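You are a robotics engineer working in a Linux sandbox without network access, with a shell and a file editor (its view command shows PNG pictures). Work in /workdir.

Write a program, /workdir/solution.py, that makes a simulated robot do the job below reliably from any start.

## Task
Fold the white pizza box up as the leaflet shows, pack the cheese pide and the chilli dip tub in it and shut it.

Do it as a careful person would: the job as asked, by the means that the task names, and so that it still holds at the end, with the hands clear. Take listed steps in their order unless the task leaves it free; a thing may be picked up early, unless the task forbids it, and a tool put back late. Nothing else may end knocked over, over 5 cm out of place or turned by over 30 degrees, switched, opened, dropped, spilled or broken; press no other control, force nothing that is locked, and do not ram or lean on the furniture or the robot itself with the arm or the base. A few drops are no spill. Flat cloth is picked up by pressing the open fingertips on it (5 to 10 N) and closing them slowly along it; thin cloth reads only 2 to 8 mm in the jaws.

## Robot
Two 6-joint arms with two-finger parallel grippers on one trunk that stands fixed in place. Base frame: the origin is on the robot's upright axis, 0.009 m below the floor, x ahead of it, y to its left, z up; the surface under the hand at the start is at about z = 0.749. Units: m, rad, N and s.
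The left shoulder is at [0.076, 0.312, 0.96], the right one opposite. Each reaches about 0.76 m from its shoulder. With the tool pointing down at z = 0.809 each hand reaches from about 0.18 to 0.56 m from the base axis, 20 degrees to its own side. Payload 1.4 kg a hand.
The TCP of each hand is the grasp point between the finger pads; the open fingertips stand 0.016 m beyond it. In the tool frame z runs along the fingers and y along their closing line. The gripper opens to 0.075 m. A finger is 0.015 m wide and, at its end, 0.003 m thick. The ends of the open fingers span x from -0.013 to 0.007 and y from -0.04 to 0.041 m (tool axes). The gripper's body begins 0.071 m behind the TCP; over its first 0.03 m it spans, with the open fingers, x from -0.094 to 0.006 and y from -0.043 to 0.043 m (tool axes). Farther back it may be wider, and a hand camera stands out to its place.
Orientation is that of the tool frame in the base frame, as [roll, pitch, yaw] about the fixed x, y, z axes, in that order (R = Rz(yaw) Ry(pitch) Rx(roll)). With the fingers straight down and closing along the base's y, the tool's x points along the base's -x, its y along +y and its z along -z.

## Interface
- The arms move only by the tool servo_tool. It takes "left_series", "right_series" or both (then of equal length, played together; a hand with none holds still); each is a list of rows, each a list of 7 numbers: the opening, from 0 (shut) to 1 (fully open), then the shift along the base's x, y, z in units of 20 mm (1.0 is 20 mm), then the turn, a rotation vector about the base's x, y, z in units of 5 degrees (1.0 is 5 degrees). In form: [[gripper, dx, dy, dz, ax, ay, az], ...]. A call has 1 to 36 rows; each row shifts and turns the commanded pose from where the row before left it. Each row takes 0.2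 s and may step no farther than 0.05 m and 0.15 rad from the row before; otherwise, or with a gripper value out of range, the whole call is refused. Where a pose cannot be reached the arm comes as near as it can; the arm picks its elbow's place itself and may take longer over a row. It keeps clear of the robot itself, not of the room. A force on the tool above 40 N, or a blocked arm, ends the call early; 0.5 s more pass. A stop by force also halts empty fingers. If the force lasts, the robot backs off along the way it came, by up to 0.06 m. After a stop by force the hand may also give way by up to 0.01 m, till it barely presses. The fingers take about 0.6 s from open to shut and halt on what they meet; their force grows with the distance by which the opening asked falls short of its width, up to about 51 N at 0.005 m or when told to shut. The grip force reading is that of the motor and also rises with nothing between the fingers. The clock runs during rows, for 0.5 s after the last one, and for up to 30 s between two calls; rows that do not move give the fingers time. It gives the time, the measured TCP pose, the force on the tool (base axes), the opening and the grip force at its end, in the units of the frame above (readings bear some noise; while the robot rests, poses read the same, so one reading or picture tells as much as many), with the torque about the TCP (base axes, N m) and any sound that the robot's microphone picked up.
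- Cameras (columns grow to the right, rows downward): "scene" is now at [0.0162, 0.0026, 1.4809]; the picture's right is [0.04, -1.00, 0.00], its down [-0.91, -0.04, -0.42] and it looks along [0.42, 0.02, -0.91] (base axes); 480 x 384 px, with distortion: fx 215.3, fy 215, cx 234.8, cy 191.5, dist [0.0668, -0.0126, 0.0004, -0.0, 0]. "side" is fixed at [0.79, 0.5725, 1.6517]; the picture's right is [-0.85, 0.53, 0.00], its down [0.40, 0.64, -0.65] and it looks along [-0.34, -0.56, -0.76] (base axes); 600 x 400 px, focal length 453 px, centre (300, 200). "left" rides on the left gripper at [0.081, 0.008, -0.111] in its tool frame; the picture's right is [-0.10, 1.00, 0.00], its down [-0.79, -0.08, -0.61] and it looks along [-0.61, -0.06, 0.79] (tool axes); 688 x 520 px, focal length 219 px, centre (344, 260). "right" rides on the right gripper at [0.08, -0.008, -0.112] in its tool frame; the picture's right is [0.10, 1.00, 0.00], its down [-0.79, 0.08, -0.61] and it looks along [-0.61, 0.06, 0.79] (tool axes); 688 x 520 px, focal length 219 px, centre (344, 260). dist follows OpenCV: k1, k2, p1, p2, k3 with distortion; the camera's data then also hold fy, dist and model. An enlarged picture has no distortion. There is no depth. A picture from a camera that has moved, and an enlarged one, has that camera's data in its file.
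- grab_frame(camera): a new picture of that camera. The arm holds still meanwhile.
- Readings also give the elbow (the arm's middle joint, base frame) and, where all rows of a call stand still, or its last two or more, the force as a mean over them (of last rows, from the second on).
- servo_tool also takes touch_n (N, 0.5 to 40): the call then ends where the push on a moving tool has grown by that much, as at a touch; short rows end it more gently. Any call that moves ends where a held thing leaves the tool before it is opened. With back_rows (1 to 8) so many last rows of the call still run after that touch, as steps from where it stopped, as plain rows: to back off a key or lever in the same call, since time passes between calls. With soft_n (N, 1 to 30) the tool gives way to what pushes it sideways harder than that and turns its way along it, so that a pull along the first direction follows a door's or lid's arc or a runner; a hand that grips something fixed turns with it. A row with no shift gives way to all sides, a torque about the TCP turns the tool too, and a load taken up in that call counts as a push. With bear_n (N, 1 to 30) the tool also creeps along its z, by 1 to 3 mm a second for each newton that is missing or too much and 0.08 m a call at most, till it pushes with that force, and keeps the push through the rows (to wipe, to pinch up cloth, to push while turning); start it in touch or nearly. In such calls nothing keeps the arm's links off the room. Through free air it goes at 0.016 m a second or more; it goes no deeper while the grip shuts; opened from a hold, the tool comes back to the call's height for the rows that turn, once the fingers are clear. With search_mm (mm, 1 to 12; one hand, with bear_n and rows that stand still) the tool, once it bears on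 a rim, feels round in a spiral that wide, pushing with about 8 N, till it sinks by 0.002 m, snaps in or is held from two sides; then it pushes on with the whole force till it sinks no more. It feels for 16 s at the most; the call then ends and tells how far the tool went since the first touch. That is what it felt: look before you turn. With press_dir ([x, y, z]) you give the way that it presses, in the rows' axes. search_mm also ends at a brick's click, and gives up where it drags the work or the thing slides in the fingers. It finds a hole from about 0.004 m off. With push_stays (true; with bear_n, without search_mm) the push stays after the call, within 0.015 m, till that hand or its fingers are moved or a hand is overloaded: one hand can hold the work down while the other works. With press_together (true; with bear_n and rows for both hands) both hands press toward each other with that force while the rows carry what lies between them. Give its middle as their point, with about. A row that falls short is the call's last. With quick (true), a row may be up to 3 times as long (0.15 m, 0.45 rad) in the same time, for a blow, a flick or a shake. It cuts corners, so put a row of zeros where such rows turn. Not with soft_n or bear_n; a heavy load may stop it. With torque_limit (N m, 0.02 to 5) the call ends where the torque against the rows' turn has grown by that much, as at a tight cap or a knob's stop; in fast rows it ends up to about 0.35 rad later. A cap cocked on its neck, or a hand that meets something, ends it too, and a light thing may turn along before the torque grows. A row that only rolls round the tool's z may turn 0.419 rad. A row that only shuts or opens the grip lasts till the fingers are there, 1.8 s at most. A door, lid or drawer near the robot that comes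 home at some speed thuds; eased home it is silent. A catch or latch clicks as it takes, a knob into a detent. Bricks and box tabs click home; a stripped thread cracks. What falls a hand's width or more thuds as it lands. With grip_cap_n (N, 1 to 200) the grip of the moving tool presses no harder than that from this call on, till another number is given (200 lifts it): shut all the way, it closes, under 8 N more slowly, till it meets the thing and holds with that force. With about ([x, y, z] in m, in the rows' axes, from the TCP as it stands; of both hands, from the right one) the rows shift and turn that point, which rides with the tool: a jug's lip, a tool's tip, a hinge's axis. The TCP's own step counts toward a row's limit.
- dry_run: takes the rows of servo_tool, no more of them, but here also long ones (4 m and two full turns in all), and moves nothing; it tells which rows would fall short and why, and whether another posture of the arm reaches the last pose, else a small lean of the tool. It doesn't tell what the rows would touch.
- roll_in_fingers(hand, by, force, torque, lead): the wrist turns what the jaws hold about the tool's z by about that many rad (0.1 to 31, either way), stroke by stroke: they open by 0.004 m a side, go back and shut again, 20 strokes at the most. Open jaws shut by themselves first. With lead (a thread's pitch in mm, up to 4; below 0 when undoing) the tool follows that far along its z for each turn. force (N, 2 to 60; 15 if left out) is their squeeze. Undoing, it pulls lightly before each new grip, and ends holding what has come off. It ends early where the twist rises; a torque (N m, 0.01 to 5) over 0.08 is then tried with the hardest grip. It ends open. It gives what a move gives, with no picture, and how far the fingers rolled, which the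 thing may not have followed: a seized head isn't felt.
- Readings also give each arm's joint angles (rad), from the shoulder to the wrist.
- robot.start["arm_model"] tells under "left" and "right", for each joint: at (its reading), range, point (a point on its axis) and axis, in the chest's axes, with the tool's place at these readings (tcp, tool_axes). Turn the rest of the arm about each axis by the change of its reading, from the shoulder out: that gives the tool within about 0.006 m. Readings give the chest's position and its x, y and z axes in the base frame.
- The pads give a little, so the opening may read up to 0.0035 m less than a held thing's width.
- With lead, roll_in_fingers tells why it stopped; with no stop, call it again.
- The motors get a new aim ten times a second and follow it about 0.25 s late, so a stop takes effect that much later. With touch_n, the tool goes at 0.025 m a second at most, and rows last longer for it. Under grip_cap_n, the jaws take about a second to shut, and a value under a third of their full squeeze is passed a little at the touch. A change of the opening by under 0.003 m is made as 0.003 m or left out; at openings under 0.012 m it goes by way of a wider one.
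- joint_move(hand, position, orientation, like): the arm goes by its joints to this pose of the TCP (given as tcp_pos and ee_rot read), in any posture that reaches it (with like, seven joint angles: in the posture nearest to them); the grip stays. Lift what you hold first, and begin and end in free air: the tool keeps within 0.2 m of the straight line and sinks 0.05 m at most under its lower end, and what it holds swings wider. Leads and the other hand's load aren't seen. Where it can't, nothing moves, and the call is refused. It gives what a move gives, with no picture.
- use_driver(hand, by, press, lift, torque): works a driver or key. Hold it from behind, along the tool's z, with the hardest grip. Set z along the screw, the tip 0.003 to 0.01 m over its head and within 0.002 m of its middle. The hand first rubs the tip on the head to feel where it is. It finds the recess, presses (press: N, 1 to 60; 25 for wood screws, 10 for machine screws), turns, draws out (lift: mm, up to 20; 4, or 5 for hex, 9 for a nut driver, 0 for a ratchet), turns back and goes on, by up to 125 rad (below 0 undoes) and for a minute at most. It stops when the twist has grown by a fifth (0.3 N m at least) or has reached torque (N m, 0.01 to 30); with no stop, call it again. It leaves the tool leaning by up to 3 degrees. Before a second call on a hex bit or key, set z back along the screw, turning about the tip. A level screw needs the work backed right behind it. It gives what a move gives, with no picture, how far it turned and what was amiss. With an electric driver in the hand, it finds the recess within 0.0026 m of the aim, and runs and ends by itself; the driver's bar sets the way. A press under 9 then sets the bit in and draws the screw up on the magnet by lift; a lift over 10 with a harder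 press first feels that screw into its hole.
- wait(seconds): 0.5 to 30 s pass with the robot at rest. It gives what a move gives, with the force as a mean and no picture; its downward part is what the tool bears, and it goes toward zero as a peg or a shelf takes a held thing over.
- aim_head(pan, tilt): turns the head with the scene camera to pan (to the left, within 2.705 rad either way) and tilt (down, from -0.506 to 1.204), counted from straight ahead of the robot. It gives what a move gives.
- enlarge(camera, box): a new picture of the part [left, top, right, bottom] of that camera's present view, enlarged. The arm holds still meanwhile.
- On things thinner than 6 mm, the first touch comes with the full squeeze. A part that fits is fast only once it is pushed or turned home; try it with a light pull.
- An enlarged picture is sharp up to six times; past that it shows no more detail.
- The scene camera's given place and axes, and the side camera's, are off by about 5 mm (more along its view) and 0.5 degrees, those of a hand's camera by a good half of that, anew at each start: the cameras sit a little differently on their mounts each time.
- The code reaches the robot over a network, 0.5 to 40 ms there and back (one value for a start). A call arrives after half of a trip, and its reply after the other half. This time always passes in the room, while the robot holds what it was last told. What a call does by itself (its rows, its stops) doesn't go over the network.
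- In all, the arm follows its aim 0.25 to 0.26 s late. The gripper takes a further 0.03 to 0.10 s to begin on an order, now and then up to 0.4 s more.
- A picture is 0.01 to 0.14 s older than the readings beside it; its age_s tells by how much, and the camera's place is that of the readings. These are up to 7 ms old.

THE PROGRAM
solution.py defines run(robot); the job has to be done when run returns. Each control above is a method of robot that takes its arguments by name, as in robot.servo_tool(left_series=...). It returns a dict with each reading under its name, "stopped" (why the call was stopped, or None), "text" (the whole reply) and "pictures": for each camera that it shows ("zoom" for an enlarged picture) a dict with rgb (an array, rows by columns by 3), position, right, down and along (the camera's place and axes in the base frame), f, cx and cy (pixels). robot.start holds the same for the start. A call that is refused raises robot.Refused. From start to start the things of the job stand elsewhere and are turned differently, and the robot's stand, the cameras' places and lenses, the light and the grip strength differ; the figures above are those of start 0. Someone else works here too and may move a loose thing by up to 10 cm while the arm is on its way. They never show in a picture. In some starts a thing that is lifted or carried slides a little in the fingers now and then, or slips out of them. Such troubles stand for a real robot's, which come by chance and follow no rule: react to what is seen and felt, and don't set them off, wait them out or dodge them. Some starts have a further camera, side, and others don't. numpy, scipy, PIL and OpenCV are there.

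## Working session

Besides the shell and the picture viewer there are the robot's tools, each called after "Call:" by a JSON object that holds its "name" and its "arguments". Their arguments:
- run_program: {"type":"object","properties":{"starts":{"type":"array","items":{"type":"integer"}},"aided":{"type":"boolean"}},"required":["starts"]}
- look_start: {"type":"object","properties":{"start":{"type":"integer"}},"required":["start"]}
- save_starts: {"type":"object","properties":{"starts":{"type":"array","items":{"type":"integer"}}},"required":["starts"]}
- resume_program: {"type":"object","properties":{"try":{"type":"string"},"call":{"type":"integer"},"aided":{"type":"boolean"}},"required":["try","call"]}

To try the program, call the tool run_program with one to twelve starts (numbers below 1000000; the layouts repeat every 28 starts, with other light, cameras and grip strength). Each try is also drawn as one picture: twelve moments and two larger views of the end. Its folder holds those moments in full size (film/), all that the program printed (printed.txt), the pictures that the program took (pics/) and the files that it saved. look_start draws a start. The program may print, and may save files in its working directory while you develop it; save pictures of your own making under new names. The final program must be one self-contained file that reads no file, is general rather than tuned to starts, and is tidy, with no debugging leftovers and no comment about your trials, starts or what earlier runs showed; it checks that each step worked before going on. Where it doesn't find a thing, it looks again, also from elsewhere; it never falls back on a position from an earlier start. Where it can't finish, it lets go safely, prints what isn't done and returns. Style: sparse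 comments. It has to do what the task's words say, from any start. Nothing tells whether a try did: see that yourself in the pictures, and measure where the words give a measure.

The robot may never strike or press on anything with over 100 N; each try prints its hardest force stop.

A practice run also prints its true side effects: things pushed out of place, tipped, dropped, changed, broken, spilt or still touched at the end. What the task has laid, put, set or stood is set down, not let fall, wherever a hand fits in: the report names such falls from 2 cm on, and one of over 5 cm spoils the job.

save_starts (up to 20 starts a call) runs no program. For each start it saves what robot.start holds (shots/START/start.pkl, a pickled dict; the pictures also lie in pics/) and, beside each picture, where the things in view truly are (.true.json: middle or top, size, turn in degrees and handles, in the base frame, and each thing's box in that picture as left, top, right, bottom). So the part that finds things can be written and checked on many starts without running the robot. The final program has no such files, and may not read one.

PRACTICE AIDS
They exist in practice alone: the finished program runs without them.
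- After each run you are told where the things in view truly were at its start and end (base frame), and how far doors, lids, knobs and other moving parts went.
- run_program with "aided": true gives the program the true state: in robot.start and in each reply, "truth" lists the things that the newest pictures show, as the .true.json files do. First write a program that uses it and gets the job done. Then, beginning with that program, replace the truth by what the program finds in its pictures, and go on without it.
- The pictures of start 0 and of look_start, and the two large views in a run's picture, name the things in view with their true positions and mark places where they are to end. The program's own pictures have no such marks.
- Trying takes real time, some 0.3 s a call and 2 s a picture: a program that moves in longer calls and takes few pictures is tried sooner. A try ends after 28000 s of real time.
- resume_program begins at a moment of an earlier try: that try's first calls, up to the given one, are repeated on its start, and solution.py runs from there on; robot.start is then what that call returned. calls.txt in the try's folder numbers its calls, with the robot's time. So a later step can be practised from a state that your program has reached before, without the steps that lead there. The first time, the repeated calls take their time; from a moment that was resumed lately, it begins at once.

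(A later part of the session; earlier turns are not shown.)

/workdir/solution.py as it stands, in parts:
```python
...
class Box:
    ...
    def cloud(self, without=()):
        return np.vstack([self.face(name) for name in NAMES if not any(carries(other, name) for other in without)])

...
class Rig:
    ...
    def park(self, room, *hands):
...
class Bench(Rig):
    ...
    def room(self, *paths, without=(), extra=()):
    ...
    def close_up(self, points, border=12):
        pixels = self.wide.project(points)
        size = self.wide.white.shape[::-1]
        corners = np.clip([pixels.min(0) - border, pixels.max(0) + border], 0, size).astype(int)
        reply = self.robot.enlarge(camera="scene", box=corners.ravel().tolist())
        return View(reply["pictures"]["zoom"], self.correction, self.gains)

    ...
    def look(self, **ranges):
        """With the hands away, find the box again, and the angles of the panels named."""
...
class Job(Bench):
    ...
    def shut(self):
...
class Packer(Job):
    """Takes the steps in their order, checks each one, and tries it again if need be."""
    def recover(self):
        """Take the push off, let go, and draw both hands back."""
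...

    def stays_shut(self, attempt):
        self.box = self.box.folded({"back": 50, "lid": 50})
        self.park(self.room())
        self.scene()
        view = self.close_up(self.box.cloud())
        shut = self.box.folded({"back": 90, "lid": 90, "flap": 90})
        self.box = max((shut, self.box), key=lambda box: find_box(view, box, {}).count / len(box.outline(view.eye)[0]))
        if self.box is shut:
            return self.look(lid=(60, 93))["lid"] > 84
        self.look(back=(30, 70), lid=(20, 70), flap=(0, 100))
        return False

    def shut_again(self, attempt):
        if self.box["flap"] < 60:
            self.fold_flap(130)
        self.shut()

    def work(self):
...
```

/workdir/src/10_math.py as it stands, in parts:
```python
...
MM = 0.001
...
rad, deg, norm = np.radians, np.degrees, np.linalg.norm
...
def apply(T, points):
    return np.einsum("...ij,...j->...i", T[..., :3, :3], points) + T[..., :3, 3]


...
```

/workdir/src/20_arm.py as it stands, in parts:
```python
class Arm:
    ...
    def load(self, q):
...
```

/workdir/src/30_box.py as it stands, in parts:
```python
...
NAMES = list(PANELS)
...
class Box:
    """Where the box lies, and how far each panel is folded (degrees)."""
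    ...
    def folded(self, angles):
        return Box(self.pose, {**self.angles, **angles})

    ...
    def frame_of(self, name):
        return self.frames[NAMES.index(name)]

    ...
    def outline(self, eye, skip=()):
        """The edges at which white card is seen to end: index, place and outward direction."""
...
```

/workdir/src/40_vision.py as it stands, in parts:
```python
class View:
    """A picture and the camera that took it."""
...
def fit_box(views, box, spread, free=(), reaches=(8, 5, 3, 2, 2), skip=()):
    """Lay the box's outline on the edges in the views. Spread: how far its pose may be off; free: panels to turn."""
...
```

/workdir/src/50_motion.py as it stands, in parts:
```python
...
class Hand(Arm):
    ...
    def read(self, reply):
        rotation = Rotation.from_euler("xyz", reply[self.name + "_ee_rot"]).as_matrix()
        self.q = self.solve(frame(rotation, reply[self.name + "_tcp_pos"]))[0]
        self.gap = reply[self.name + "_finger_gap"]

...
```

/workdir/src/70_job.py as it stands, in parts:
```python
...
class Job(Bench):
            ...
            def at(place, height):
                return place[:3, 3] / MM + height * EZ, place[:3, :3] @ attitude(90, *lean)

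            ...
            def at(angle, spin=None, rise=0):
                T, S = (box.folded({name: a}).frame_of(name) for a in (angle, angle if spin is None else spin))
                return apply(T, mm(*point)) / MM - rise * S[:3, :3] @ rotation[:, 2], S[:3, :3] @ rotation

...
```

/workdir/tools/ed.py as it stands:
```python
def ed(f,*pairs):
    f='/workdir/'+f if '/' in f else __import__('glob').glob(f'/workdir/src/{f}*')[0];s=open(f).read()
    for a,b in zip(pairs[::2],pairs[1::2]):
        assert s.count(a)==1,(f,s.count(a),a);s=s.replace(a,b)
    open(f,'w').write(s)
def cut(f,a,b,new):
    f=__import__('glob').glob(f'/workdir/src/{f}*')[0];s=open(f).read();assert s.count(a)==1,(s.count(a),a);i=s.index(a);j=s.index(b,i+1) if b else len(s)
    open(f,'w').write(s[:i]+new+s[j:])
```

```bash
cd /workdir && cat dev/dev.py; for f in build rebuild fk lg fine ed.py env.py relook.py mont.py; do echo "--- $f"; cat tools/$f; done; ls tools runs | head -100
```

```text
import pickle,os,time,traceback,json,glob
np.set_printoptions(precision=3,suppress=True,linewidth=200)
LOG=open('log.txt','w');FINE=open('fine.txt','w')
def log(*a): print(*a,file=LOG,flush=True);print(*a,file=FINE,flush=True)
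TRUE={'front wall':'front','wall top':'rim','inner wall':'inner','back wall':'back','right lid wing':'right wing','left lid wing':'left wing','lid flap':'flap'}
def short(n): return ''.join(w[0] for w in n.split()).upper().replace('E','') if ' ' in n else n
class Spy:
    def __init__(s,robot): s.robot=robot;s.start=robot.start;s.Refused=robot.Refused;s.n=0;s.T={};s.note(s.start)
    def note(s,r):
        s.fresh=set()
        if 'time_s' in r: s.r=r
        if 'zoom' in r.get('pictures',{}): s.zoom=r['pictures']['zoom']
        for t in r.get('truth') or []:
            n=t['name'].replace('white pizza box ','');s.T[TRUE.get(n,n)]=t;s.fresh.add(TRUE.get(n,n))
    def __getattr__(s,n):
        def f(**k):
            s.n+=1;r=getattr(s.robot,n)(**k);s.note(r)
            extra=[l for l in r['text'].split('\n') if l and not l.startswith(('left_','right_','chest','head','time_s','left joints allow','right joints allow','stops so'))]
            if extra and n=='servo_tool': log('   !!',s.n,' | '.join(extra)[:260])
            return r
        return f
def state(job):
    T=job.robot.T;b=T.get('white pizza box')
    if not b: return ''
    was=job.__dict__.setdefault('shown',{});a=''
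    for n in NAMES:
        if n in T and abs(T[n]['now']-was.get(n,0))>1.9: was[n]=T[n]['now'];a+=f" {short(n)}={T[n]['now']:.0f}"
    p=np.r_[np.array(b['centre'])*1000,b['yaw'],b['tilt']]
    if abs(p-was.setdefault('box',p)).max()>1.9: a+=f" box+{(p-was['box']).round().astype(int)}";was['box']=p
    return a
def trace(job,paths,i=None):
    out=[]
    for p in paths:
        h=p.hand;r=p.rows[-1 if i is None else min(i,len(p.rows)-1)];M=p.origin[:3,:3]*[p.side,1,1]
        at=(apply(h.pose(),[MM*r.edge,-p.side*p.finger*h.gap/2,FINGERTIP])-p.origin[:3,3])@M/MM
        I=lambda v:' '.join(str(int(x)) for x in np.round(v))
        out.append(f"{h.name[0]}.{r.part} ({I(at)}) e({I(at-r.point)}) F({I(h.force()@M)})"+(f" g{h.gap*1000:.0f}" if abs(h.gap/MM-r.gap)>1 else ''))
    if i is None: log('    ',*out,state(job))
    else:
        keep=dict(job.__dict__.get('shown',{}));print('       ',i,*out,state(job),file=FINE);job.shown=keep
def compare(job,fit,view):
    T=job.robot.T;b=fit.box;t=T.get('white pizza box')
    log('   look',job.robot.n,f"{fit.count}/{len(b.outline(view.eye)[0])}",(b.centre[:2]*1000).round(),round(deg(b.yaw)),((b.centre-t['centre'])[:2]*1000).round() if t else '',*[f"{short(n)}={b[n]:.0f}"+(f"/{T[n]['now']:.0f}"+'?'*(n not in job.robot.fresh) if n in T else '') for n in NAMES if b[n]>10 or T.get(n,{}).get('now',0)>5])
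def found(job,thing):
    t=job.robot.T.get({'tub':'chilli dip tub','pide':'cheese pide'}[thing.name]);P=job.places[thing]
    log('   found',thing.name,(P[:2,3]*1000).round(),round(deg(bearing(P[:3,0]))),*(((P[:2,3]-t['centre'][:2])*1000).round(),t['yaw'],t['tilt']) if t else '')
def keep_look(job,box,ranges):
    pickle.dump((job.robot.zoom,job.correction,job.gains,box.pose,box.angles,ranges,{k:v for k,v in job.robot.T.items()},job.robot.fresh),open(f'look{job.robot.n}.pkl','wb'))
def pack(job):
    d={k:v for k,v in job.__dict__.items() if k not in('robot','hands','left','right')}
    d['places']={k.name:v for k,v in job.places.items()}
    for k,v in d.items():
        if isinstance(v,(Box,View,Plan)): d[k]=('obj',type(v).__name__,v.__dict__)
    return d,[h.__dict__ for h in job.hands],job.robot.n,job.robot.r['time_s']
def unpack(robot,f):
    d,H,n,_=pickle.load(open(f,'rb'));job=Packer.__new__(Packer);job.robot=robot;robot.n=n;job.clicks=0
    def make(c,dd): o=object.__new__(globals()[c]);o.__dict__.update(dd);return o
    for k,v in d.items(): setattr(job,k,make(*v[1:]) if isinstance(v,tuple) and len(v)==3 and isinstance(v[0],str) else v)
    job.places={dict(tub=TUB,pide=PIDE)[k]:v for k,v in d['places'].items()} if 'places' in d else {TUB:level(d['tub']-.032*EZ,0.)}
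    job.left,job.right=job.hands=[make('Hand',h) for h in H];return job
def checkpoint(job,tag):
    pickle.dump(pack(job),open(f'cp{job.robot.n}_{job.robot.r["time_s"]:.0f}.pkl','wb'));log('== CP',job.robot.n,tag,'t',round(job.robot.r['time_s']),'real',round(time.time()-T0))
T0=time.time()
def oops():
    import sys;e=sys.exc_info()[1];log('ERROR',repr(e),[(f.name,f.lineno) for f in traceback.extract_tb(e.__traceback__)[2:]])
def run(robot):
    robot=Spy(robot);t=robot.start['time_s']
    if t>1:
        def d(f):
            _,H,_,tt=pickle.load(open(f,'rb'));return abs(tt-t)*.01+sum(norm(h['q']-np.delete(robot.start[h['name']+'_joint angles'],2)) for h in H)
        f=min([f for f in glob.glob('/workdir/runs/*/cp*.pkl') if abs(float(f[:-4].split('_')[-1])-t)<1.5],key=d);log('resume',f);job=unpack(robot,f)
    else: job=Packer(robot)
    try: script(job,t>1)
    except Exception: oops()
def snap(job,*hands):
    for h in hands: job.robot.grab_frame(camera=getattr(h,'name',h))
TRIED=[]
def numbered(paths):
    TRIED.clear()
    for i,p in enumerate(paths): p.number=i;TRIED.append(p);yield p
def why(room,touching,n=6):
    for p in TRIED[::max(1,len(TRIED)//n)|1]:
        rows=p.rows[::-2];q,push,g,m=p.pick(rows).solve();c,r,h=p.hand.balls(q,g);b=np.maximum(c-p.hand.shoulder-mm(90,0,-75),0);big=9*(h<=touching)
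        D=dict(things=room.tree.query(c)[0]-r-.002+big,table=c[...,2]-room.table-r-.002+big,plate=np.hypot(b[...,0],b[...,2])-r-.016)
        if room.arms: D['arm']=np.min([t.query(c)[0]-r-s-.024 for t,s in room.arms],0)
        w=lambda d:np.unravel_index(d.argmin(),d.shape)
        log('  why',p.number,p.hand.name,*(['reach',round(m.min(),2),rows[m.argmin()].part,q[m.argmin()].round(2)] if m.min()<.1 else []),*[f"{k} {d.min()*1000:.0f} {rows[w(d)[0]].part} h{h[w(d)[1]]*1000:.0f}" for k,d in D.items() if d.min()<.004])
--- build
#!/bin/bash
# dev build: sources + dev shim + script from stdin
cd /workdir; cat src/*.py dev/dev.py - > solution.py; python3 -c "compile(open('solution.py').read(),'s','exec')"
--- rebuild
#!/bin/bash
cd /workdir; sed -n '/^def script/,$p' solution.py > /tmp/script.py; tools/build < /tmp/script.py
--- fk
#!/bin/bash
cd /workdir; python3 tools/fake.py "$@"; grep -E "plan|turn|why|ERR|CP|REACH" /tmp/fk/log.txt | tr -s ' \n' ' ' | sed 's/ why/\n why/g'; echo
--- lg
#!/bin/bash
# lg [pattern-to-drop] : logs of the newest run call
n=$(ls /workdir/runs|tail -1|cut -d_ -f1)
for d in /workdir/runs/${n}_*; do echo "#### $(basename $d)"; grep -Ev "${1:-^$}" $d/log.txt | sed 's/  */ /g' | cut -c1-${2:-200}; done
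--- fine
#!/bin/bash
d=$(ls -d /workdir/runs/*${2}|tail -1); grep -Ev "plan|${1:-^$}" $d/fine.txt | sed 's/  */ /g' | cut -c1-170
--- ed.py
def ed(f,*pairs):
    f='/workdir/'+f if '/' in f else __import__('glob').glob(f'/workdir/src/{f}*')[0];s=open(f).read()
    for a,b in zip(pairs[::2],pairs[1::2]):
        assert s.count(a)==1,(f,s.count(a),a);s=s.replace(a,b)
    open(f,'w').write(s)
def cut(f,a,b,new):
    f=__import__('glob').glob(f'/workdir/src/{f}*')[0];s=open(f).read();assert s.count(a)==1,(s.count(a),a);i=s.index(a);j=s.index(b,i+1) if b else len(s)
    open(f,'w').write(s[:i]+new+s[j:])
--- env.py
import pickle,json,glob,time,sys,os
for f in sorted(glob.glob('/workdir/src/*.py')): exec(compile(open(f).read(),f,'exec'))
np.set_printoptions(precision=2,suppress=True,linewidth=170)
def truth(s):
    T={}
    for f in glob.glob(f'/workdir/shots/{s}/pics/*.true.json'):
        for t in json.load(open(f))['things']: T[t['name']]=t
    return T
def start(s): return pickle.load(open(f'/workdir/shots/{s}/start.pkl','rb'))
def pic(f):
    p=json.load(open(f[:-4]+'.json'));p['rgb']=cv2.imread(f)[...,::-1].copy();return p
def draw(view,box,k=2):
    im=cv2.resize((view.rgb-8).clip(0,255).astype(np.uint8),None,fx=k,fy=k)
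    for u in view.project(box.outline(view.eye)[1])*k: cv2.circle(im,tuple(int(x) for x in u),1,(255,0,0),-1)
    return im
def save(ims,cols=2,f='/workdir/pics/m0.png'):
    h=max(i.shape[0] for i in ims);w=max(i.shape[1] for i in ims);M=np.zeros((h*-(-len(ims)//cols),w*cols,3),np.uint8)
    for k,i in enumerate(ims): M[k//cols*h:,k%cols*w:][:i.shape[0],:i.shape[1]]=i
    cv2.imwrite(f,M[...,::-1])
def loadjob(f):
    os.makedirs('/tmp/fk',exist_ok=True);f=os.path.abspath(glob.glob(f)[0]);os.chdir('/tmp/fk');exec(open('/workdir/dev/dev.py').read(),globals());os.chdir('/workdir')
    class R:
        def grab_frame(s,camera): return {'pictures':{camera:s.p}}
        def enlarge(s,camera,box): return {'pictures':{'zoom':s.p}}
    return unpack(R(),f)
--- relook.py
"""relook.py files... : rerun find_box on kept looks"""
exec(open('/workdir/tools/env.py').read())
def short(n): return ''.join(w[0] for w in n.split()).upper().replace('E','') if ' ' in n else n
def relook(f,**kw):
    p,c,g,pose,ang,ranges,T,fresh=pickle.load(open(f,'rb'));v=View(p,c,g);box=Box(pose,ang);ranges=kw or ranges
    fit=find_box(v,box,ranges);b=fit.box
    print(f[5:-4],f"{fit.count}/{len(b.outline(v.eye)[0])}",((b.centre-T['white pizza box']['centre'])[:2]*1000).round(),*[f"{short(n)}={b[n]:.0f}/{T.get(n,{}).get('now',-99):.0f}({support(v,b,n):.0f})" for n in ranges]);return v,b,T
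if __name__=='__main__':
    R=[relook(f) for f in sys.argv[1:]];save([draw(v,b,2 if len(R)<3 else 1) for v,b,T in R[-4:]],min(len(R),2))
--- mont.py
import sys,numpy as np
from PIL import Image,ImageDraw
# usage: mont.py out cols scale files...
out,cols,scale=sys.argv[1],int(sys.argv[2]),float(sys.argv[3])
ims=[Image.open(f).convert('RGB') for f in sys.argv[4:]]
ims=[i.resize((int(i.width*scale),int(i.height*scale)),Image.LANCZOS) for i in ims]
w=max(i.width for i in ims);h=max(i.height for i in ims)
rows=(len(ims)+cols-1)//cols
M=Image.new('RGB',(w*cols,h*rows))
for k,(i,f) in enumerate(zip(ims,sys.argv[4:])):
    ImageDraw.Draw(i).text((3,3),f.split('/')[-1],fill=(255,255,0))
    M.paste(i,((k%cols)*w,(k//cols)*h))
M.save(out)
runs:
003_start4
004_start4
005_start13
006_start13
007_start19
008_start13
008_start19
008_start22
009_start19
010_start19
011_start19
012_start13
013_start19
014_start22
015_start22
016_start22
017_start20
018_start20
018_start25
019_start25
020_start25
021_start25
022_start25
023_start25
024_start25
025_start25
026_start25
027_start25
028_start25
029_start25
030_start25
031_start25
032_start25
033_start25
034_start25
035_start25
036_start25
037_start25
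038_start25
039_start25
040_start25
041_start25
042_start25
043_start25
044_start25
045_start25
046_start25
047_start25

tools:
build
cal1.py
cal2.py
cal3.py
crop.py
dry.py
ed.py
env.py
fake.py
fine
fk
fric.py
geom.py
kp.py
lg
mont.py
rebuild
rect.py
relook.py
survey.py
top.py
```

```bash
cd /workdir && ls runs/047_start25 && cat tools/fake.py && python3 tools/relook.py $(ls runs/047_start25/look*.pkl | head -1)
```

```text
calls.txt
film
film.png
fine.txt
log.txt
look462.pkl
look464.pkl
look466.pkl
pics
printed.txt
solution.py
"""offline dry run: fake.py START [checkpoint]  (perfect tracking, drawn pictures, no physics)"""
import sys,os,pickle,json,glob
os.makedirs('/tmp/fk',exist_ok=True);cp=os.path.abspath(sys.argv[2]) if sys.argv[2:] else None;os.chdir('/tmp/fk');exec(compile(open('/workdir/solution.py').read(),'/workdir/solution.py','exec'))
n=int(sys.argv[1]);st=pickle.load(open(f'/workdir/shots/{n}/start.pkl','rb'));T={t['name']:t for f in glob.glob(f'/workdir/shots/{n}/pics/*.true.json') for t in json.load(open(f))['things']}
class Fake:
    Refused=KeyError
    def __init__(s):
        s.start=st;s.H={h:Hand(st,h) for h in('left','right')};s.r=dict(st);s.r.setdefault("text","");b=T['white pizza box'];s.box=Box(level(np.array(b['centre'])-[0,0,.0015],rad(b['yaw'])));s.tub=np.array(T['chilli dip tub']['centre'])+[0,0,.016]
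    def servo_tool(s,**k):
        for h,H in s.H.items():
            rows=k.get(h+'_series') or [];assert len(rows)<=36;P=H.chain(H.q)[0]
            for r in np.array(rows):
                assert norm(r[1:4])<=2.5 and norm(r[4:])<=1.71;P=nudged(P,np.r_[r[1:4]*.02,r[4:]*rad(5)]);H.q,m=H.solve(P);s.r[h+'_finger_gap']=.05 if abs(r[0]-1/3)<1e-6 else r[0]*.075
                if m<0: log('REACH',h,H.q)
            s.r[h+'_tcp_pos']=P[:3,3];s.r[h+'_ee_rot']=Rotation.from_matrix(P[:3,:3]).as_euler('xyz');s.r['time_s']+=.25+.1*len(rows)
        return dict(s.r)
    def draw(s,p,P=None):
        p={k:v for k,v in p.items() if k not in('dist','fy')}
        if P is not None: p.update(right=P[:3,0],down=P[:3,1],along=P[:3,2],position=P[:3,3])
        v=View(p);im=np.zeros_like(p['rgb']);im[:]=(90,130,70);fill=lambda X,c:cv2.fillPoly(im,[np.int32((v.project(X)-.5)*16)],c,8,4)
        for F,pn in zip(s.box.frames,PANELS.values()): fill(apply(F,np.vstack([np.linspace(a,b,9) for a,b in zip(pn.corners,np.roll(pn.corners,-1,0))])+[0,0,.0015]),(220,)*3)
        for r,c in((.0245,(230,)*3),(.0165,(200,40,30))): fill(s.tub+r*heading(np.arange(0,6.2,.2)),c)
        pd=T['cheese pide'];u=np.cos(np.arange(0,6.2,.1));sg=np.sign(np.sin(np.arange(0,6.2,.1)))
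        for L,W,c in((.095,.027,(190,110,50)),(.07,.016,(220,200,90))): fill(apply(level(np.array(pd['centre'])+[0,0,.005],rad(pd['yaw'])),np.c_[L*u,sg*W*(1-u*u),0*u]),c)
        return {**p,'rgb':im}
    def grab_frame(s,camera):
        H=s.H.get(camera);return {**s.r,'pictures':{camera:s.draw(st['pictures'][camera],H and H.true_pose(H.q)@H.mount)}}
    def enlarge(s,camera,box):
        p=dict(st['pictures'][camera]);k=min(480/(box[2]-box[0]),384/(box[3]-box[1]));p.update(f=p['f']*k,cx=(p['cx']-box[0])*k,cy=(p['cy']-box[1])*k);return {**s.r,'pictures':{'zoom':s.draw(p)}}
    def __getattr__(s,n): return lambda **k:dict(s.r)
f=Fake()
if cp:
    job=unpack(Spy(f),cp);f.box=job.box;f.tub=apply(job.places[TUB],.032*EZ)
    for h in job.hands: f.H[h.name].q=h.aim;f.H[h.name].errors=h.errors;f.r[h.name+'_finger_gap']=h.opening
    Job.sight=lambda s,h:True
    def look(s,**r): s.park(s.room());s.box=s.box.folded({k.replace('_',' '):(48 if v[0]==0 else 90) if k=='front' else (22 if v[0]==0 else 45) if k=='back' else s.box[k] if k[-4:] in('lid','wing','flap') else np.clip(92,*v) for k,v in r.items()});return s.box
    Job.look=look
    def pb(s): s.box=Box(level(np.r_[eval(os.environ.get("P",".38,0")),s.table],rad(float(os.environ.get("YAW",0))-90)))
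    Job.place_blank=pb
    try: script(job,True)
    except Exception: oops()
else: run(f)
047_start25/look462 125/269 [-2. -1.] lid=73/93(5)
```

View /workdir/pics/m0.png

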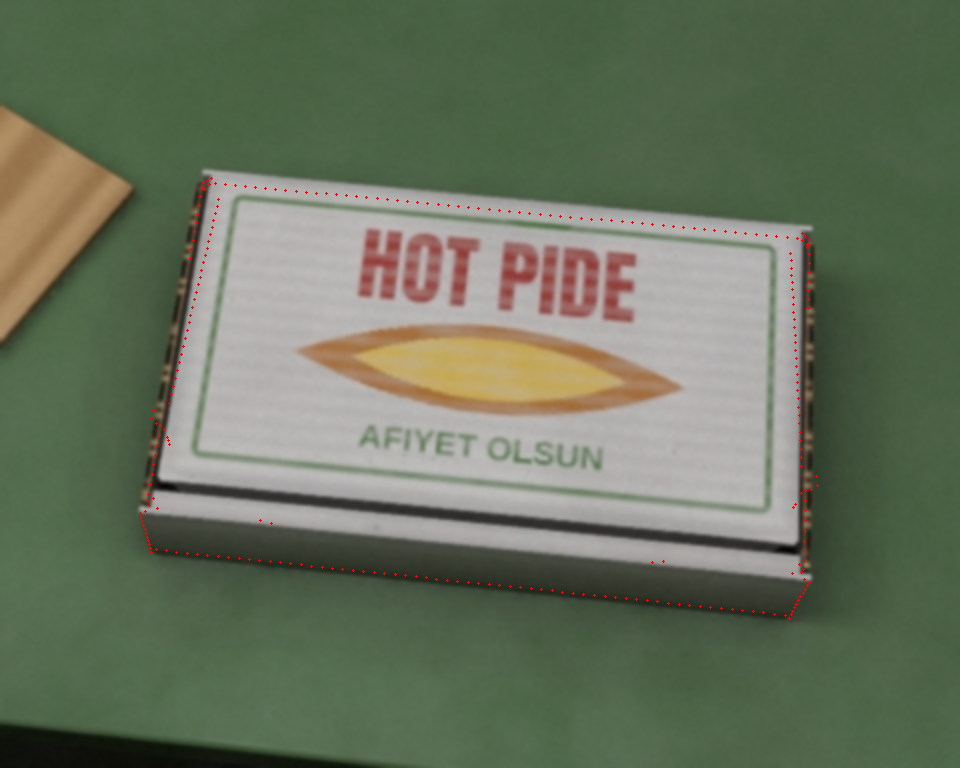

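```bash
cd /workdir && cat > /tmp/t.py <<'E'
exec(open('/workdir/tools/env.py').read())
p,c,g,pose,ang,ranges,T,fresh=pickle.load(open('runs/047_start25/look462.pkl','rb'));v=View(p,c,g)
print({k:(T[k].get('now'),k in fresh) for k in T if k in NAMES}, T['white pizza box'])
box=Box(pose,ang).folded({'back':87,'lid':93})
fit=fit_box([v],box,[0.01,0.01,0,0,0,0.05],reaches=(5,3,2),skip=('back',));b=fit.box
print(fit.count,len(b.outline(v.eye,('back',))[0]),b.centre,deg(b.yaw))
L=b.frame_of('lid')
y=np.arange(105,275,1.);x=np.r_[-100:-85,85:100]
P=apply(L,MM*np.stack(np.broadcast_arrays(x[None],y[:,None],0.),-1))
for yy,gr,c in zip(y,v.at(v.greenness,P).mean(1),v.at(v.rgb,P).mean(1)):
    if gr>0.02 or c[2]<150: print(yy,round(gr,3),c.round())
x=np.arange(-130,130,1.);y=np.r_[135:230]
P=apply(L,MM*np.stack(np.broadcast_arrays(x[:,None],y[None],0.),-1))
for yy,gr,c in zip(x,v.at(v.greenness,P).mean(1),v.at(v.rgb,P).mean(1)):
    if abs(yy)>95 and (gr>0.02 or c[2]<150): print('x',yy,round(gr,3),c.round())
E
python3 /tmp/t.py | tr '\n' ';' | sed 's/  */ /g'
```

```text
{'right side': (90.0, True), 'right wing': (89.3, True), 'rim': (86.9, False), 'inner': (92.2, False), 'front': (89.4, False), 'left side': (89.5, False), 'right back ear': (89.4, False), 'left back ear': (89.3, False), 'lid': (92.6, False), 'flap': (86.9, False), 'back': (87.1, False), 'left wing': (88.9, False), 'left front ear': (89.6, False)} {'name': 'white pizza box', 'centre': [0.353, -0.037, 0.747], 'size': [0.243, 0.143, 0.003], 'yaw': -96.0, 'tilt': 0, 'foot_top_z': [0.746, 0.749]};115 167 [ 0.35 -0.04 0.75] -96.09551799798547;105.0 0.214 [ 84. 107. 77.];106.0 0.214 [ 84. 106. 77.];107.0 0.214 [ 83. 106. 77.];108.0 0.213 [ 83. 106. 76.];109.0 0.213 [ 83. 105. 76.];110.0 0.213 [ 82. 105. 76.];111.0 0.214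 [ 82. 105. 76.];112.0 0.214 [ 82. 104. 76.];113.0 0.213 [ 81. 103. 75.];114.0 0.206 [ 81. 102. 75.];115.0 0.175 [ 84. 101. 78.];116.0 0.103 [106. 117. 101.];117.0 0.035 [147. 152. 144.];126.0 0.049 [163. 171. 158.];127.0 0.096 [132. 146. 125.];128.0 0.099 [130. 144. 123.];129.0 0.053 [160. 169. 155.];237.0 0.02 [180. 183. 176.];238.0 0.057 [151. 160. 145.];239.0 0.076 [138. 149. 131.];240.0 0.05 [156. 165. 151.];251.0 0.0 [96. 95. 94.];252.0 0.0 [60. 58. 57.];253.0 0.0 [56. 55. 54.];254.0 0.0 [64. 63. 61.];255.0 0.0 [117. 116. 114.];264.0 0.003 [127. 127. 122.];265.0 0.019 [86. 88. 80.];266.0 0.038 [79. 82. 72.];267.0 0.048 [78. 82. 71.];268.0 0.054 [76. 80. 69.];269.0 0.058 [73. 77. 65.];270.0 0.059 [70. 74. 63.];271.0 0.059 [68. 73. 61.];272.0 0.064 [66. 70. 58.];273.0 0.068 [64. 69. 57.];274.0 0.069 [62. 67. 55.];x -130.0 0.191 [79. 97. 73.];x -129.0 0.192 [78. 96. 72.];x -128.0 0.192 [77. 95. 71.];x -127.0 0.191 [76. 94. 70.];x -126.0 0.189 [75. 92. 69.];x -125.0 0.168 [76. 91. 68.];x -124.0 0.098 [77. 85. 65.];x -123.0 0.016 [76. 72. 53.];x -122.0 0.0 [92. 80. 62.];x -121.0 0.0 [100. 87. 72.];x -120.0 0.0 [64. 56. 47.];x -119.0 0.0 [77. 73. 69.];x -118.0 0.0 [147. 145. 144.];x -108.0 0.065 [152. 162. 146.];x -107.0 0.104 [129. 143. 121.];x -106.0 0.074 [146. 157. 139.];x -105.0 0.023 [179. 183. 175.];x 105.0 0.054 [156. 165. 151.];x 106.0 0.105 [127. 142. 120.];x 107.0 0.092 [133. 147. 127.];x 108.0 0.036 [168. 174. 164.];x 117.0 0.0 [145. 144. 143.];x 118.0 0.0 [82. 78. 74.];x 119.0 0.0 [72. 63. 53.];x 120.0 0.0 [102. 89. 73.];x 121.0 0.0 [86. 75. 58.];x 122.0 0.016 [71. 68. 52.];x 123.0 0.094 [65. 72. 55.];x 124.0 0.162 [61. 73. 56.];x 125.0 0.179 [61. 74. 56.];x 126.0 0.183 [62. 76. 57.];x 127.0 0.186 [63. 77. 58.];x 128.0 0.187 [64. 79. 59.];x 129.0 0.187 [65.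 80. 61.];
```

```bash
cd /workdir && cat > /tmp/e.py <<'E'
exec(open('tools/ed.py').read())
open('src/40_vision.py','a').write('''def shows_slit(view, box):
    """Tell if there is the narrow dark slit that a lid leaves behind the front wall once it is down and tucked in."""
    x, y = np.meshgrid(np.arange(-100, 101, 5), np.arange(-78, -44, 0.5))
    light = view.at(view.rgb, apply(box.pose, MM * np.stack([x, y, 0 * x + 48], -1))).max(-1)
    return np.percentile((light[8:-8] / (np.minimum(light[:-16], light[16:]) + 1)).min(0), 80) < 0.62


''')
cut('80','    def stays_shut','    def shut_again','''    def stays_shut(self, attempt):
        self.box = self.box.folded({"back": 50, "lid": 50})
        self.park(self.room())
        if shows_slit(self.close_up(self.box.cloud(["back"])), self.box):
            return True
        self.look(back=(30, 90), lid=(20, 90), flap=(0, 100))
        return False

''')
E
python3 /tmp/e.py; tail -c 900 src/40_vision.py | head -8
cat > src/90_main.py <<'E'


def run(robot):
    job = Packer(robot)
    try:
        job.work()
    except (Failed, robot.Refused) as trouble:
        job.recover()
        print("Not done, from this step on: %s (%s)." % (job.task, trouble))
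    else:
        print("The box is folded, packed and shut.")
E
cat > tools/final <<'E'
#!/bin/bash
cd /workdir; cat src/*.py | grep -v '#dev$' | cat -s | python3 -c "
import sys,re
s=sys.stdin.read()
s=re.sub(r'\n+(?=(def|class) )','\n\n\n',s)
s=re.sub(r'(\n    [^\n]*)\n+(?=[A-Za-z])',r'\1\n\n\n',s)
open('solution.py','w').write(s.rstrip()+'\n');compile(s,'s','exec')"
E
chmod +x tools/final
cat >> /tmp/t.py <<'E'
print('SLIT',shows_slit(v,b))
for f in sorted(glob.glob('runs/04[3-6]*/look*.pkl')):
    p,c,g,pose,ang,ranges,T,fresh=pickle.load(open(f,'rb'));print(shows_slit(View(p,c,g),Box(pose,ang)),end=' ')
E
python3 /tmp/t.py | tail -2
tools/build <<'E'
def script(job,resumed):
    job.work()
E
```

```text
+ 3
    return box


def find_box(view, box, ranges):
    """The box near where it was, and the angles of the panels for which ranges are given."""
    spread = [0.01, 0.01, 0, 0, 0, 0.05]
    box = best_move(view, box, slides(box, 0.028, 15), 0.004, ranges)
SLIT True
False False False 
```

Call:
{"name": "run_program", "arguments": {"starts": [0,1,2,3], "aided": true}}

```text
start 0: the program ran to its end; ended at 479 s after 241 calls; force stops 0; side effects: none; picture: runs/048_start0/film.png
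truly, at the start (base frame, m): white pizza box middle [0.357, 0.023, 0.751], turned -119.0 degrees; cheese pide middle [0.429, 0.323, 0.766], turned -116.0 degrees; white pizza box inside top [0.359, 0.022, 0.752], turned -119.0 degrees; chilli dip tub middle [0.379, -0.265, 0.765], turned -159.0 degrees; white pizza box right side middle [0.287, -0.103, 0.751], turned to 0.0 degrees (shut 90.0, open 0.0); white pizza box right back ear middle [0.368, -0.149, 0.751], turned to 0.0 degrees (shut 90.0, open 0.0); white pizza box right front ear middle [0.202, -0.055, 0.751], turned to -0.0 degrees (shut 90.0, open 0.0); white pizza box back wall middle [0.439, -0.024, 0.751], turned to -0.0 degrees (shut 90.0, open 0.0); white pizza box front wall middle [0.275, 0.069, 0.751], turned to -0.0 degrees (shut 90.0, open 0.0); white pizza box right lid wing middle [0.454, -0.185, 0.751], turned to 0.0 degrees (shut 90.0, open 0.0); white pizza box wall top middle [0.253, 0.082, 0.751], turned to -0.0 degrees (shut 90.0, open 0.0); white pizza box lid middle [0.517, -0.067, 0.751], turned to -0.0 degrees (shut 90.0, open 0.0); white pizza box inner wall middle [0.231, 0.094, 0.751], turned to -0.0 degrees (shut 90.0, open 0.0); pide board middle [0.429, 0.323, 0.752], turned 156.0 degrees; white pizza box left side middle [0.428, 0.148, 0.751], turned to 0.0 degrees (shut 90.0, open 0.0); white pizza box left back ear middle [0.51, 0.102, 0.751], turned to 0.0 degrees (shut 90.0, open 0.0)
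truly, at the end (base frame, m): white pizza box middle [0.376, -0.016, 0.751], turned -92.0 degrees; cheese pide middle [0.429, 0.323, 0.766], turned -116.0 degrees; white pizza box inside top [0.378, -0.016, 0.752], turned -92.0 degrees; chilli dip tub middle [0.4, -0.323, 0.765], turned -159.0 degrees; pide board middle [0.429, 0.323, 0.752], turned 156.0 degrees; white pizza box right front ear middle [0.281, -0.153, 0.773], turned to -41.2 degrees (shut 90.0, open 0.0); white pizza box left front ear middle [0.285, 0.117, 0.773], turned to -12.9 degrees (shut 90.0, open 0.0); white pizza box right side middle [0.372, -0.137, 0.773], turned to 89.8 degrees (shut 90.0, open 0.0)
truly, parts that move: white pizza box right side turns from 90 (shut) to 0 (open) degrees: 0 at the start, 0 to 159 on the way, 89.8 at the end; white pizza box right back ear turns from 90 (shut) to 0 (open) degrees: 0 at the start, -73.3 to 0 on the way, -41.3 at the end; white pizza box right front ear turns from 90 (shut) to 0 (open) degrees: -0 at the start, -73.3 to 0.1 on the way, -41.2 at the end; white pizza box back wall turns from 90 (shut) to 0 (open) degrees: -0 at the start, -0 to 0.7 on the way, -0 at the end; white pizza box front wall turns from 90 (shut) to 0 (open) degrees: -0 at the start, -0 to 0.6 on the way, 0.1 at the end; white pizza box right lid wing turns from 90 (shut) to 0 (open) degrees: 0 at the start, 0 to 1 on the way, 1 at the end; white pizza box wall top turns from 90 (shut) to 0 (open) degrees: -0 at the start, -0 to -0 on the way, -0 at the end; white pizza box lid turns from 90 (shut) to 0 (open) degrees: -0 at the start, -0 to -0 on the way, -0 at the end
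Trouble (fold the right front ear): the arm stopped short: out of reach

start 1: the program ran to its end; ended at 687 s after 306 calls; force stops 0; side effects: none; picture: runs/048_start1/film.png
truly, at the start (base frame, m): white pizza box middle [0.426, 0.102, 0.746], turned -81.0 degrees; cheese pide middle [0.324, 0.422, 0.762], turned -149.0 degrees; white pizza box inside top [0.428, 0.102, 0.748], turned -81.0 degrees; chilli dip tub middle [0.295, -0.131, 0.761], turned -69.0 degrees; white pizza box inner wall middle [0.283, 0.078, 0.746], turned to 0.0 degrees (shut 90.0, open 0.0); white pizza box right front ear middle [0.354, -0.056, 0.746], turned to -0.0 degrees (shut 90.0, open 0.0); white pizza box wall top middle [0.308, 0.082, 0.746], turned to -0.0 degrees (shut 90.0, open 0.0); white pizza box front wall middle [0.333, 0.086, 0.746], turned to -0.0 degrees (shut 90.0, open 0.0); white pizza box right side middle [0.45, -0.04, 0.746], turned to 0.0 degrees (shut 90.0, open 0.0); pide board middle [0.324, 0.422, 0.748], turned 123.0 degrees; white pizza box left front ear middle [0.307, 0.228, 0.746], turned to -0.0 degrees (shut 90.0, open 0.0); white pizza box right back ear middle [0.542, -0.025, 0.746], turned to 0.0 degrees (shut 90.0, open 0.0); white pizza box back wall middle [0.519, 0.117, 0.746], turned to -0.0 degrees (shut 90.0, open 0.0); white pizza box left side middle [0.403, 0.244, 0.746], turned to 0.0 degrees (shut 90.0, open 0.0); white pizza box left back ear middle [0.495, 0.259, 0.746], turned to 0.0 degrees (shut 90.0, open 0.0); white pizza box right lid wing middle [0.632, 0.0, 0.746], turned to 0.0 degrees (shut 90.0, open 0.0)
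truly, at the end (base frame, m): white pizza box middle [0.381, 0.006, 0.746], turned -92.0 degrees; cheese pide middle [0.324, 0.422, 0.762], turned -149.0 degrees; white pizza box inside top [0.382, 0.006, 0.748], turned -92.0 degrees; chilli dip tub middle [0.29, -0.298, 0.761], turned -99.0 degrees; pide board middle [0.324, 0.422, 0.748], turned 123.0 degrees; white pizza box right front ear middle [0.287, -0.131, 0.77], turned to -43.6 degrees (shut 90.0, open 0.0)
truly, parts that move: white pizza box inner wall turns from 90 (shut) to 0 (open) degrees: 0 at the start, 0 to 1.3 on the way, 1.1 at the end; white pizza box right front ear turns from 90 (shut) to 0 (open) degrees: -0 at the start, -71.6 to 0.1 on the way, -43.6 at the end; white pizza box wall top turns from 90 (shut) to 0 (open) degrees: -0 at the start, -0 to 1.4 on the way, 1 at the end; white pizza box front wall turns from 90 (shut) to 0 (open) degrees: -0 at the start, -0 to 68.6 on the way, 35.4 at the end; white pizza box right side turns from 90 (shut) to 0 (open) degrees: 0 at the start, 0 to 158.5 on the way, 93.9 at the end; white pizza box left front ear turns from 90 (shut) to 0 (open) degrees: -0 at the start, -26.6 to 158.2 on the way, 92 at the end; white pizza box right back ear turns from 90 (shut) to 0 (open) degrees: 0 at the start, -71.6 to 0.1 on the way, -40.1 at the end; white pizza box back wall turns from 90 (shut) to 0 (open) degrees: -0 at the start, -0.9 to 20.4 on the way, 3.2 at the end

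start 2: the program ran to its end; ended at 455 s after 225 calls; force stops 0; side effects: none; picture: runs/048_start2/film.png
truly, at the start (base frame, m): white pizza box middle [0.384, 0.061, 0.748], turned -103.0 degrees; cheese pide middle [0.397, 0.396, 0.764], turned -73.0 degrees; white pizza box inside top [0.385, 0.061, 0.75], turned -103.0 degrees; chilli dip tub middle [0.461, -0.186, 0.763], turned -146.0 degrees; white pizza box right front ear middle [0.258, -0.058, 0.748], turned to -0.0 degrees (shut 90.0, open 0.0); white pizza box right side middle [0.352, -0.08, 0.748], turned to 0.0 degrees (shut 90.0, open 0.0); white pizza box front wall middle [0.292, 0.082, 0.748], turned to -0.0 degrees (shut 90.0, open 0.0); white pizza box wall top middle [0.267, 0.087, 0.748], turned to -0.0 degrees (shut 90.0, open 0.0); white pizza box inner wall middle [0.242, 0.093, 0.748], turned to -0.0 degrees (shut 90.0, open 0.0); white pizza box right back ear middle [0.444, -0.1, 0.748], turned to 0.0 degrees (shut 90.0, open 0.0); white pizza box back wall middle [0.476, 0.04, 0.748], turned to -0.0 degrees (shut 90.0, open 0.0); pide board middle [0.397, 0.396, 0.75], turned -161.0 degrees; white pizza box right lid wing middle [0.536, -0.111, 0.748], turned to 0.0 degrees (shut 90.0, open 0.0); white pizza box left front ear middle [0.321, 0.223, 0.748], turned to -0.0 degrees (shut 90.0, open 0.0); white pizza box left side middle [0.415, 0.202, 0.748], turned to 0.0 degrees (shut 90.0, open 0.0); white pizza box lid middle [0.563, 0.021, 0.748], turned to -0.0 degrees (shut 90.0, open 0.0)
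truly, at the end (base frame, m): white pizza box middle [0.387, 0.008, 0.748], turned -93.0 degrees; cheese pide middle [0.397, 0.396, 0.764], turned -73.0 degrees; white pizza box inside top [0.389, 0.008, 0.75], turned -93.0 degrees; chilli dip tub middle [0.458, -0.288, 0.763], turned -175.0 degrees; pide board middle [0.397, 0.396, 0.75], turned -161.0 degrees; white pizza box left front ear middle [0.298, 0.141, 0.77], turned to -10.2 degrees (shut 90.0, open 0.0); white pizza box right front ear middle [0.29, -0.127, 0.771], turned to -40.7 degrees (shut 90.0, open 0.0)
truly, parts that move: white pizza box right front ear turns from 90 (shut) to 0 (open) degrees: -0 at the start, -73 to -0 on the way, -40.7 at the end; white pizza box right side turns from 90 (shut) to 0 (open) degrees: 0 at the start, 0 to 158.9 on the way, 89.4 at the end; white pizza box front wall turns from 90 (shut) to 0 (open) degrees: -0 at the start, -0 to 0.6 on the way, 0.1 at the end; white pizza box wall top turns from 90 (shut) to 0 (open) degrees: -0 at the start, -0 to -0 on the way, -0 at the end; white pizza box inner wall turns from 90 (shut) to 0 (open) degrees: -0 at the start, -0 to -0 on the way, -0 at the end; white pizza box right back ear turns from 90 (shut) to 0 (open) degrees: 0 at the start, -72.9 to 0.1 on the way, -40.7 at the end; white pizza box back wall turns from 90 (shut) to 0 (open) degrees: -0 at the start, -0 to 0.7 on the way, -0 at the end; white pizza box right lid wing turns from 90 (shut) to 0 (open) degrees: 0 at the start, 0 to 1 on the way, 0.9 at the end

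start 3: the program ran to its end; ended at 577 s after 291 calls; force stops 0; side effects: none; picture: runs/048_start3/film.png
truly, at the start (base frame, m): white pizza box middle [0.435, 0.117, 0.739], turned 86.0 degrees; cheese pide middle [0.277, 0.417, 0.754], turned 29.0 degrees; white pizza box inside top [0.434, 0.117, 0.74], turned 86.0 degrees; chilli dip tub middle [0.423, -0.166, 0.753], turned 81.0 degrees; white pizza box right back ear middle [0.351, 0.266, 0.739], turned to 0.0 degrees (shut 90.0, open 0.0); white pizza box right lid wing middle [0.258, 0.262, 0.739], turned to 0.0 degrees (shut 90.0, open 0.0); white pizza box back wall middle [0.341, 0.122, 0.739], turned to -0.0 degrees (shut 90.0, open 0.0); white pizza box lid middle [0.252, 0.128, 0.739], turned to 0.0 degrees (shut 90.0, open 0.0); white pizza box right side middle [0.444, 0.261, 0.739], turned to 0.0 degrees (shut 90.0, open 0.0); white pizza box lid flap middle [0.168, 0.133, 0.739], turned to 0.0 degrees (shut 90.0, open 0.0); pide board middle [0.277, 0.417, 0.74], turned -59.0 degrees; white pizza box right front ear middle [0.541, 0.255, 0.739], turned to -0.0 degrees (shut 90.0, open 0.0); white pizza box front wall middle [0.529, 0.111, 0.739], turned to -0.0 degrees (shut 90.0, open 0.0); white pizza box left lid wing middle [0.241, -0.006, 0.739], turned to 0.0 degrees (shut 90.0, open 0.0); white pizza box left back ear middle [0.333, -0.021, 0.739], turned to 0.0 degrees (shut 90.0, open 0.0); white pizza box wall top middle [0.555, 0.109, 0.739], turned to -0.0 degrees (shut 90.0, open 0.0)
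truly, at the end (base frame, m): white pizza box middle [0.362, -0.014, 0.739], turned -80.0 degrees; cheese pide middle [0.277, 0.417, 0.754], turned 29.0 degrees; white pizza box inside top [0.364, -0.013, 0.74], turned -80.0 degrees; chilli dip tub middle [0.461, -0.31, 0.753], turned 52.0 degrees; pide board middle [0.277, 0.417, 0.74], turned -59.0 degrees; white pizza box right front ear middle [0.297, -0.168, 0.76], turned to -39.7 degrees (shut 90.0, open 0.0)
truly, parts that move: white pizza box right back ear turns from 90 (shut) to 0 (open) degrees: 0 at the start, -71.5 to 0.1 on the way, -39.8 at the end; white pizza box right lid wing turns from 90 (shut) to 0 (open) degrees: 0 at the start, 0 to 1.1 on the way, 1 at the end; white pizza box back wall turns from 90 (shut) to 0 (open) degrees: -0 at the start, -0 to 0.7 on the way, 0 at the end; white pizza box lid turns from 90 (shut) to 0 (open) degrees: 0 at the start, 0 to 0 on the way, -0 at the end; white pizza box right side turns from 90 (shut) to 0 (open) degrees: 0 at the start, 0 to 158.5 on the way, 87.6 at the end; white pizza box lid flap turns from 90 (shut) to 0 (open) degrees: 0 at the start, 0 to 0 on the way, 0 at the end; white pizza box right front ear turns from 90 (shut) to 0 (open) degrees: -0 at the start, -71.5 to -0 on the way, -39.7 at the end; white pizza box front wall turns from 90 (shut) to 0 (open) degrees: -0 at the start, -0 to 0.7 on the way, 0.2 at the end
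```

```bash
cd /workdir && for d in runs/048_*; do echo "## $d"; grep -E "CP|ERR|AGAIN|!!" $d/log.txt | cut -c1-220; done
```

```text
## runs/048_start0
== CP 4 find the flat box t 7 real 7
== CP 66 find the box with the hands t 106 real 99
== CP 99 lay the box ready t 160 real 160
== CP 141 fold the right side t 229 real 261
== CP 181 fold the left side t 302 real 358
   !! 186 right hand out of reach, approached as far as the arm can: row 3 (row 3: the arm would meet the robot's body; short by 0.014 m and 0.0 rad)
ERROR Failed('the arm stopped short: out of reach') [('fold_ear', 1338), ('play', 788), ('send', 778)]
AGAIN fold the right front ear
== CP 205 fold the right front ear t 376 real 432
AGAIN fold the right back ear
AGAIN fold the right back ear
AGAIN fold the right back ear
ERROR Failed('it did not work in 3 tries') [('work', 1688), ('fold', 1653), ('achieve', 1650)]
## runs/048_start1
== CP 4 find the flat box t 6 real 7
== CP 66 find the box with the hands t 105 real 99
== CP 89 lay the box ready t 146 real 147
== CP 127 fold the right side t 215 real 245
== CP 169 fold the left side t 287 real 345
AGAIN fold the right front ear
AGAIN fold the right front ear
== CP 206 fold the right front ear t 408 real 486
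AGAIN fold the right back ear
AGAIN fold the right back ear
== CP 242 fold the right back ear t 509 real 606
AGAIN fold the left front ear
== CP 267 fold the left front ear t 583 real 714
AGAIN fold the left back ear
== CP 291 fold the left back ear t 650 real 813
ERROR Failed('the box is not in sight') [('work', 1689), ('fold', 1653), ('achieve', 1644), ('<lambda>', 1653), ('look', 927)]
## runs/048_start2
== CP 4 find the flat box t 8 real 7
== CP 66 find the box with the hands t 106 real 99
== CP 89 lay the box ready t 145 real 145
== CP 127 fold the right side t 213 real 238
== CP 165 fold the left side t 284 real 337
AGAIN fold the right front ear
== CP 189 fold the right front ear t 354 real 418
AGAIN fold the right back ear
AGAIN fold the right back ear
AGAIN fold the right back ear
ERROR Failed('it did not work in 3 tries') [('work', 1688), ('fold', 1653), ('achieve', 1650)]
## runs/048_start3
== CP 4 find the flat box t 5 real 6
== CP 66 find the box with the hands t 104 real 97
== CP 137 lay the box ready t 234 real 256
== CP 176 fold the right side t 302 real 352
== CP 219 fold the left side t 379 real 458
AGAIN fold the right front ear
== CP 243 fold the right front ear t 446 real 536
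== CP 255 fold the right back ear t 482 real 577
AGAIN fold the left front ear
AGAIN fold the left front ear
AGAIN fold the left front ear
ERROR Failed('it did not work in 3 tries') [('work', 1688), ('fold', 1653), ('achieve', 1650)]
```

```bash
cd /workdir && sed -n '/CP 89/,$p' runs/048_start2/log.txt | sed 's/  */ /g' | cut -c1-170 | head -75
```

```text
== CP 89 lay the box ready t 145 real 145
 plan right 11 #0
 plan left 8 #410
 plan left 17 #0
 sight right 400 1.8
 r.down (170 -7 1) e(-1 3 8) F(-1 0 -4) l.press (145 -7 4) e(0 3 1) F(0 0 -19) 
 r.under (151 -13 9) e(-3 -3 2) F(1 0 1) LS=3 box+[0 0 8 0 3]
 l.leave (147 -11 67) e(2 -1 -3) F(0 0 1) 
 l.press (59 -28 7) e(-1 2 4) F(0 0 -26) RS=17 LS=1 box+[ 0 0 -8 0 -3]
 r.fold (93 -16 21) e(-1 -6 1) F(-11 0 -14) RS=148 RF=-31 RB=-31
 r.ease (132 -9 31) e(0 1 -2) F(0 0 1) RS=94 RF=-41 RB=-41
 r.leave (140 -12 67) e(0 -2 -3) F(1 0 2) 
 l.leave (61 -31 68) e(1 -1 -2) F(0 0 0) 
 look 127 398/395 [379. 14.] -93 [-4. -2.] RS=95/94?
== CP 127 fold the right side t 213 real 238
 plan left 11 #0
 plan right 3 #430
 plan right 11 #0
 sight left 304 1.3
 l.down (172 -7 0) e(1 3 7) F(-1 0 -4) r.press (131 -10 1) e(4 0 1) F(-1 0 -11) 
 l.under (150 -11 9) e(-4 -1 2) F(0 0 1) box+[ 3 -5 6 0 3]
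 r.leave (164 -12 67) e(-1 -2 -3) F(1 0 2) 
 r.press (53 -31 4) e(-7 -1 1) F(1 0 -24) LS=14 box+[ 1 0 -6 0 -3]
 l.fold (87 -14 25) e(-7 -4 4) F(-8 1 -12) LS=143 LF=-18 LB=-18
 l.ease (132 -11 33) e(0 -1 0) F(0 0 1) LS=86 LF=-10 LB=-10
 l.leave (140 -11 67) e(0 -1 -3) F(0 0 2) 
 r.leave (63 -31 67) e(3 -1 -3) F(1 -1 2) 
 look 165 387/392 [383. 7.] -94 [-4. -2.] RS=95/94? LS=86/86?
== CP 165 fold the left side t 284 real 337
 plan right 8 #4
 plan left 9 #12
 sight right 251 1.8
 r.down (116 -115 29) e(-2 -1 3) F(0 0 -2) g37 l.press (30 1 5) e(0 1 2) F(0 0 -17) 
 r.grip (117 -115 27) e(-1 -1 1) F(0 0 0) 
 r.fold (78 -87 23) e(0 0 1) F(0 0 0) 
 r.ease (89 -102 24) e(0 0 1) F(0 0 -1) 
 r.leave (88 -104 65) e(3 -1 -3) F(0 0 1) 
 l.leave (31 -2 66) e(1 -2 -4) F(0 0 1) 
 look 177 388/409 [383. 7.] -94 [-4. -2.] RS=94/94? RF=79/-41 LS=86/86?
AGAIN fold the right front ear
 plan right 17 #0
 plan left 3 #463
 sight right 270 0.7
 r.down (79 -76 26) e(-2 -1 2) F(0 1 -1) g35 l.press (78 25 6) e(-2 5 3) F(0 0 -17) 
 r.grip (80 -77 24) e(-1 -1 1) F(0 0 -1) 
 r.fold (104 -33 23) e(-1 -1 -2) F(0 0 1) 
 r.ease (82 -63 22) e(1 0 -2) F(0 0 1) 
 r.leave (82 -63 65) e(4 0 -3) F(0 0 2) 
 l.leave (80 18 67) e(0 -2 -3) F(0 0 1) 
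 look 189 385/420 [383. 7.] -94 [-4. -2.] RS=93/94? RF=79/-41 LS=86/86?
== CP 189 fold the right front ear t 354 real 418
 plan right 12 #0
 plan left 7 #50
 sight right 166 2.2
 r.down (116 108 30) e(-2 1 4) F(0 0 -1) g35 l.press (27 1 6) e(-3 1 3) F(0 0 -16) 
 r.grip (118 107 26) e(-1 0 0) F(0 0 0) 
 r.fold (101 34 24) e(1 -2 -1) F(0 0 0) 
 r.ease (80 68 26) e(-1 0 3) F(0 0 -1) 
 r.leave (79 67 65) e(1 0 -3) F(0 0 1) 
 l.leave (29 -1 67) e(-1 -1 -3) F(1 -1 2) box+[ 1 -2 0 0 0]
 look 201 416/467 [383. 6.] -94 [-4. -2.] RS=92/94? RF=79/-41 RB=55/-41? LS=86/86?
AGAIN fold the right back ear
 plan right 12 #0
 plan left 8 #104
 sight right 152 1.4
 r.down (80 95 29) e(-3 1 4) F(0 0 -1) g35 l.press (28 -19 5) e(-2 1 2) F(0 0 -17) 
 r.grip (77 59 22) e(1 0 -3) F(0 0 1) 
 r.fold (104 25 24) e(0 -1 -1) F(0 0 1) RS=92
 r.ease (76 60 25) e(1 0 1) F(0 0 0) 
 r.leave (76 59 65) e(2 -1 -4) F(0 0 1) 
 l.leave (30 -21 66) e(0 -1 -4) F(1 -1 2) 
 look 213 422/472 [384. 6.] -94 [-3. -2.] RS=91/92? RF=79/-41 RB=55/-41? LS=86/86?
AGAIN fold the right back ear
 plan right 12 #0
 plan left 9 #104
```

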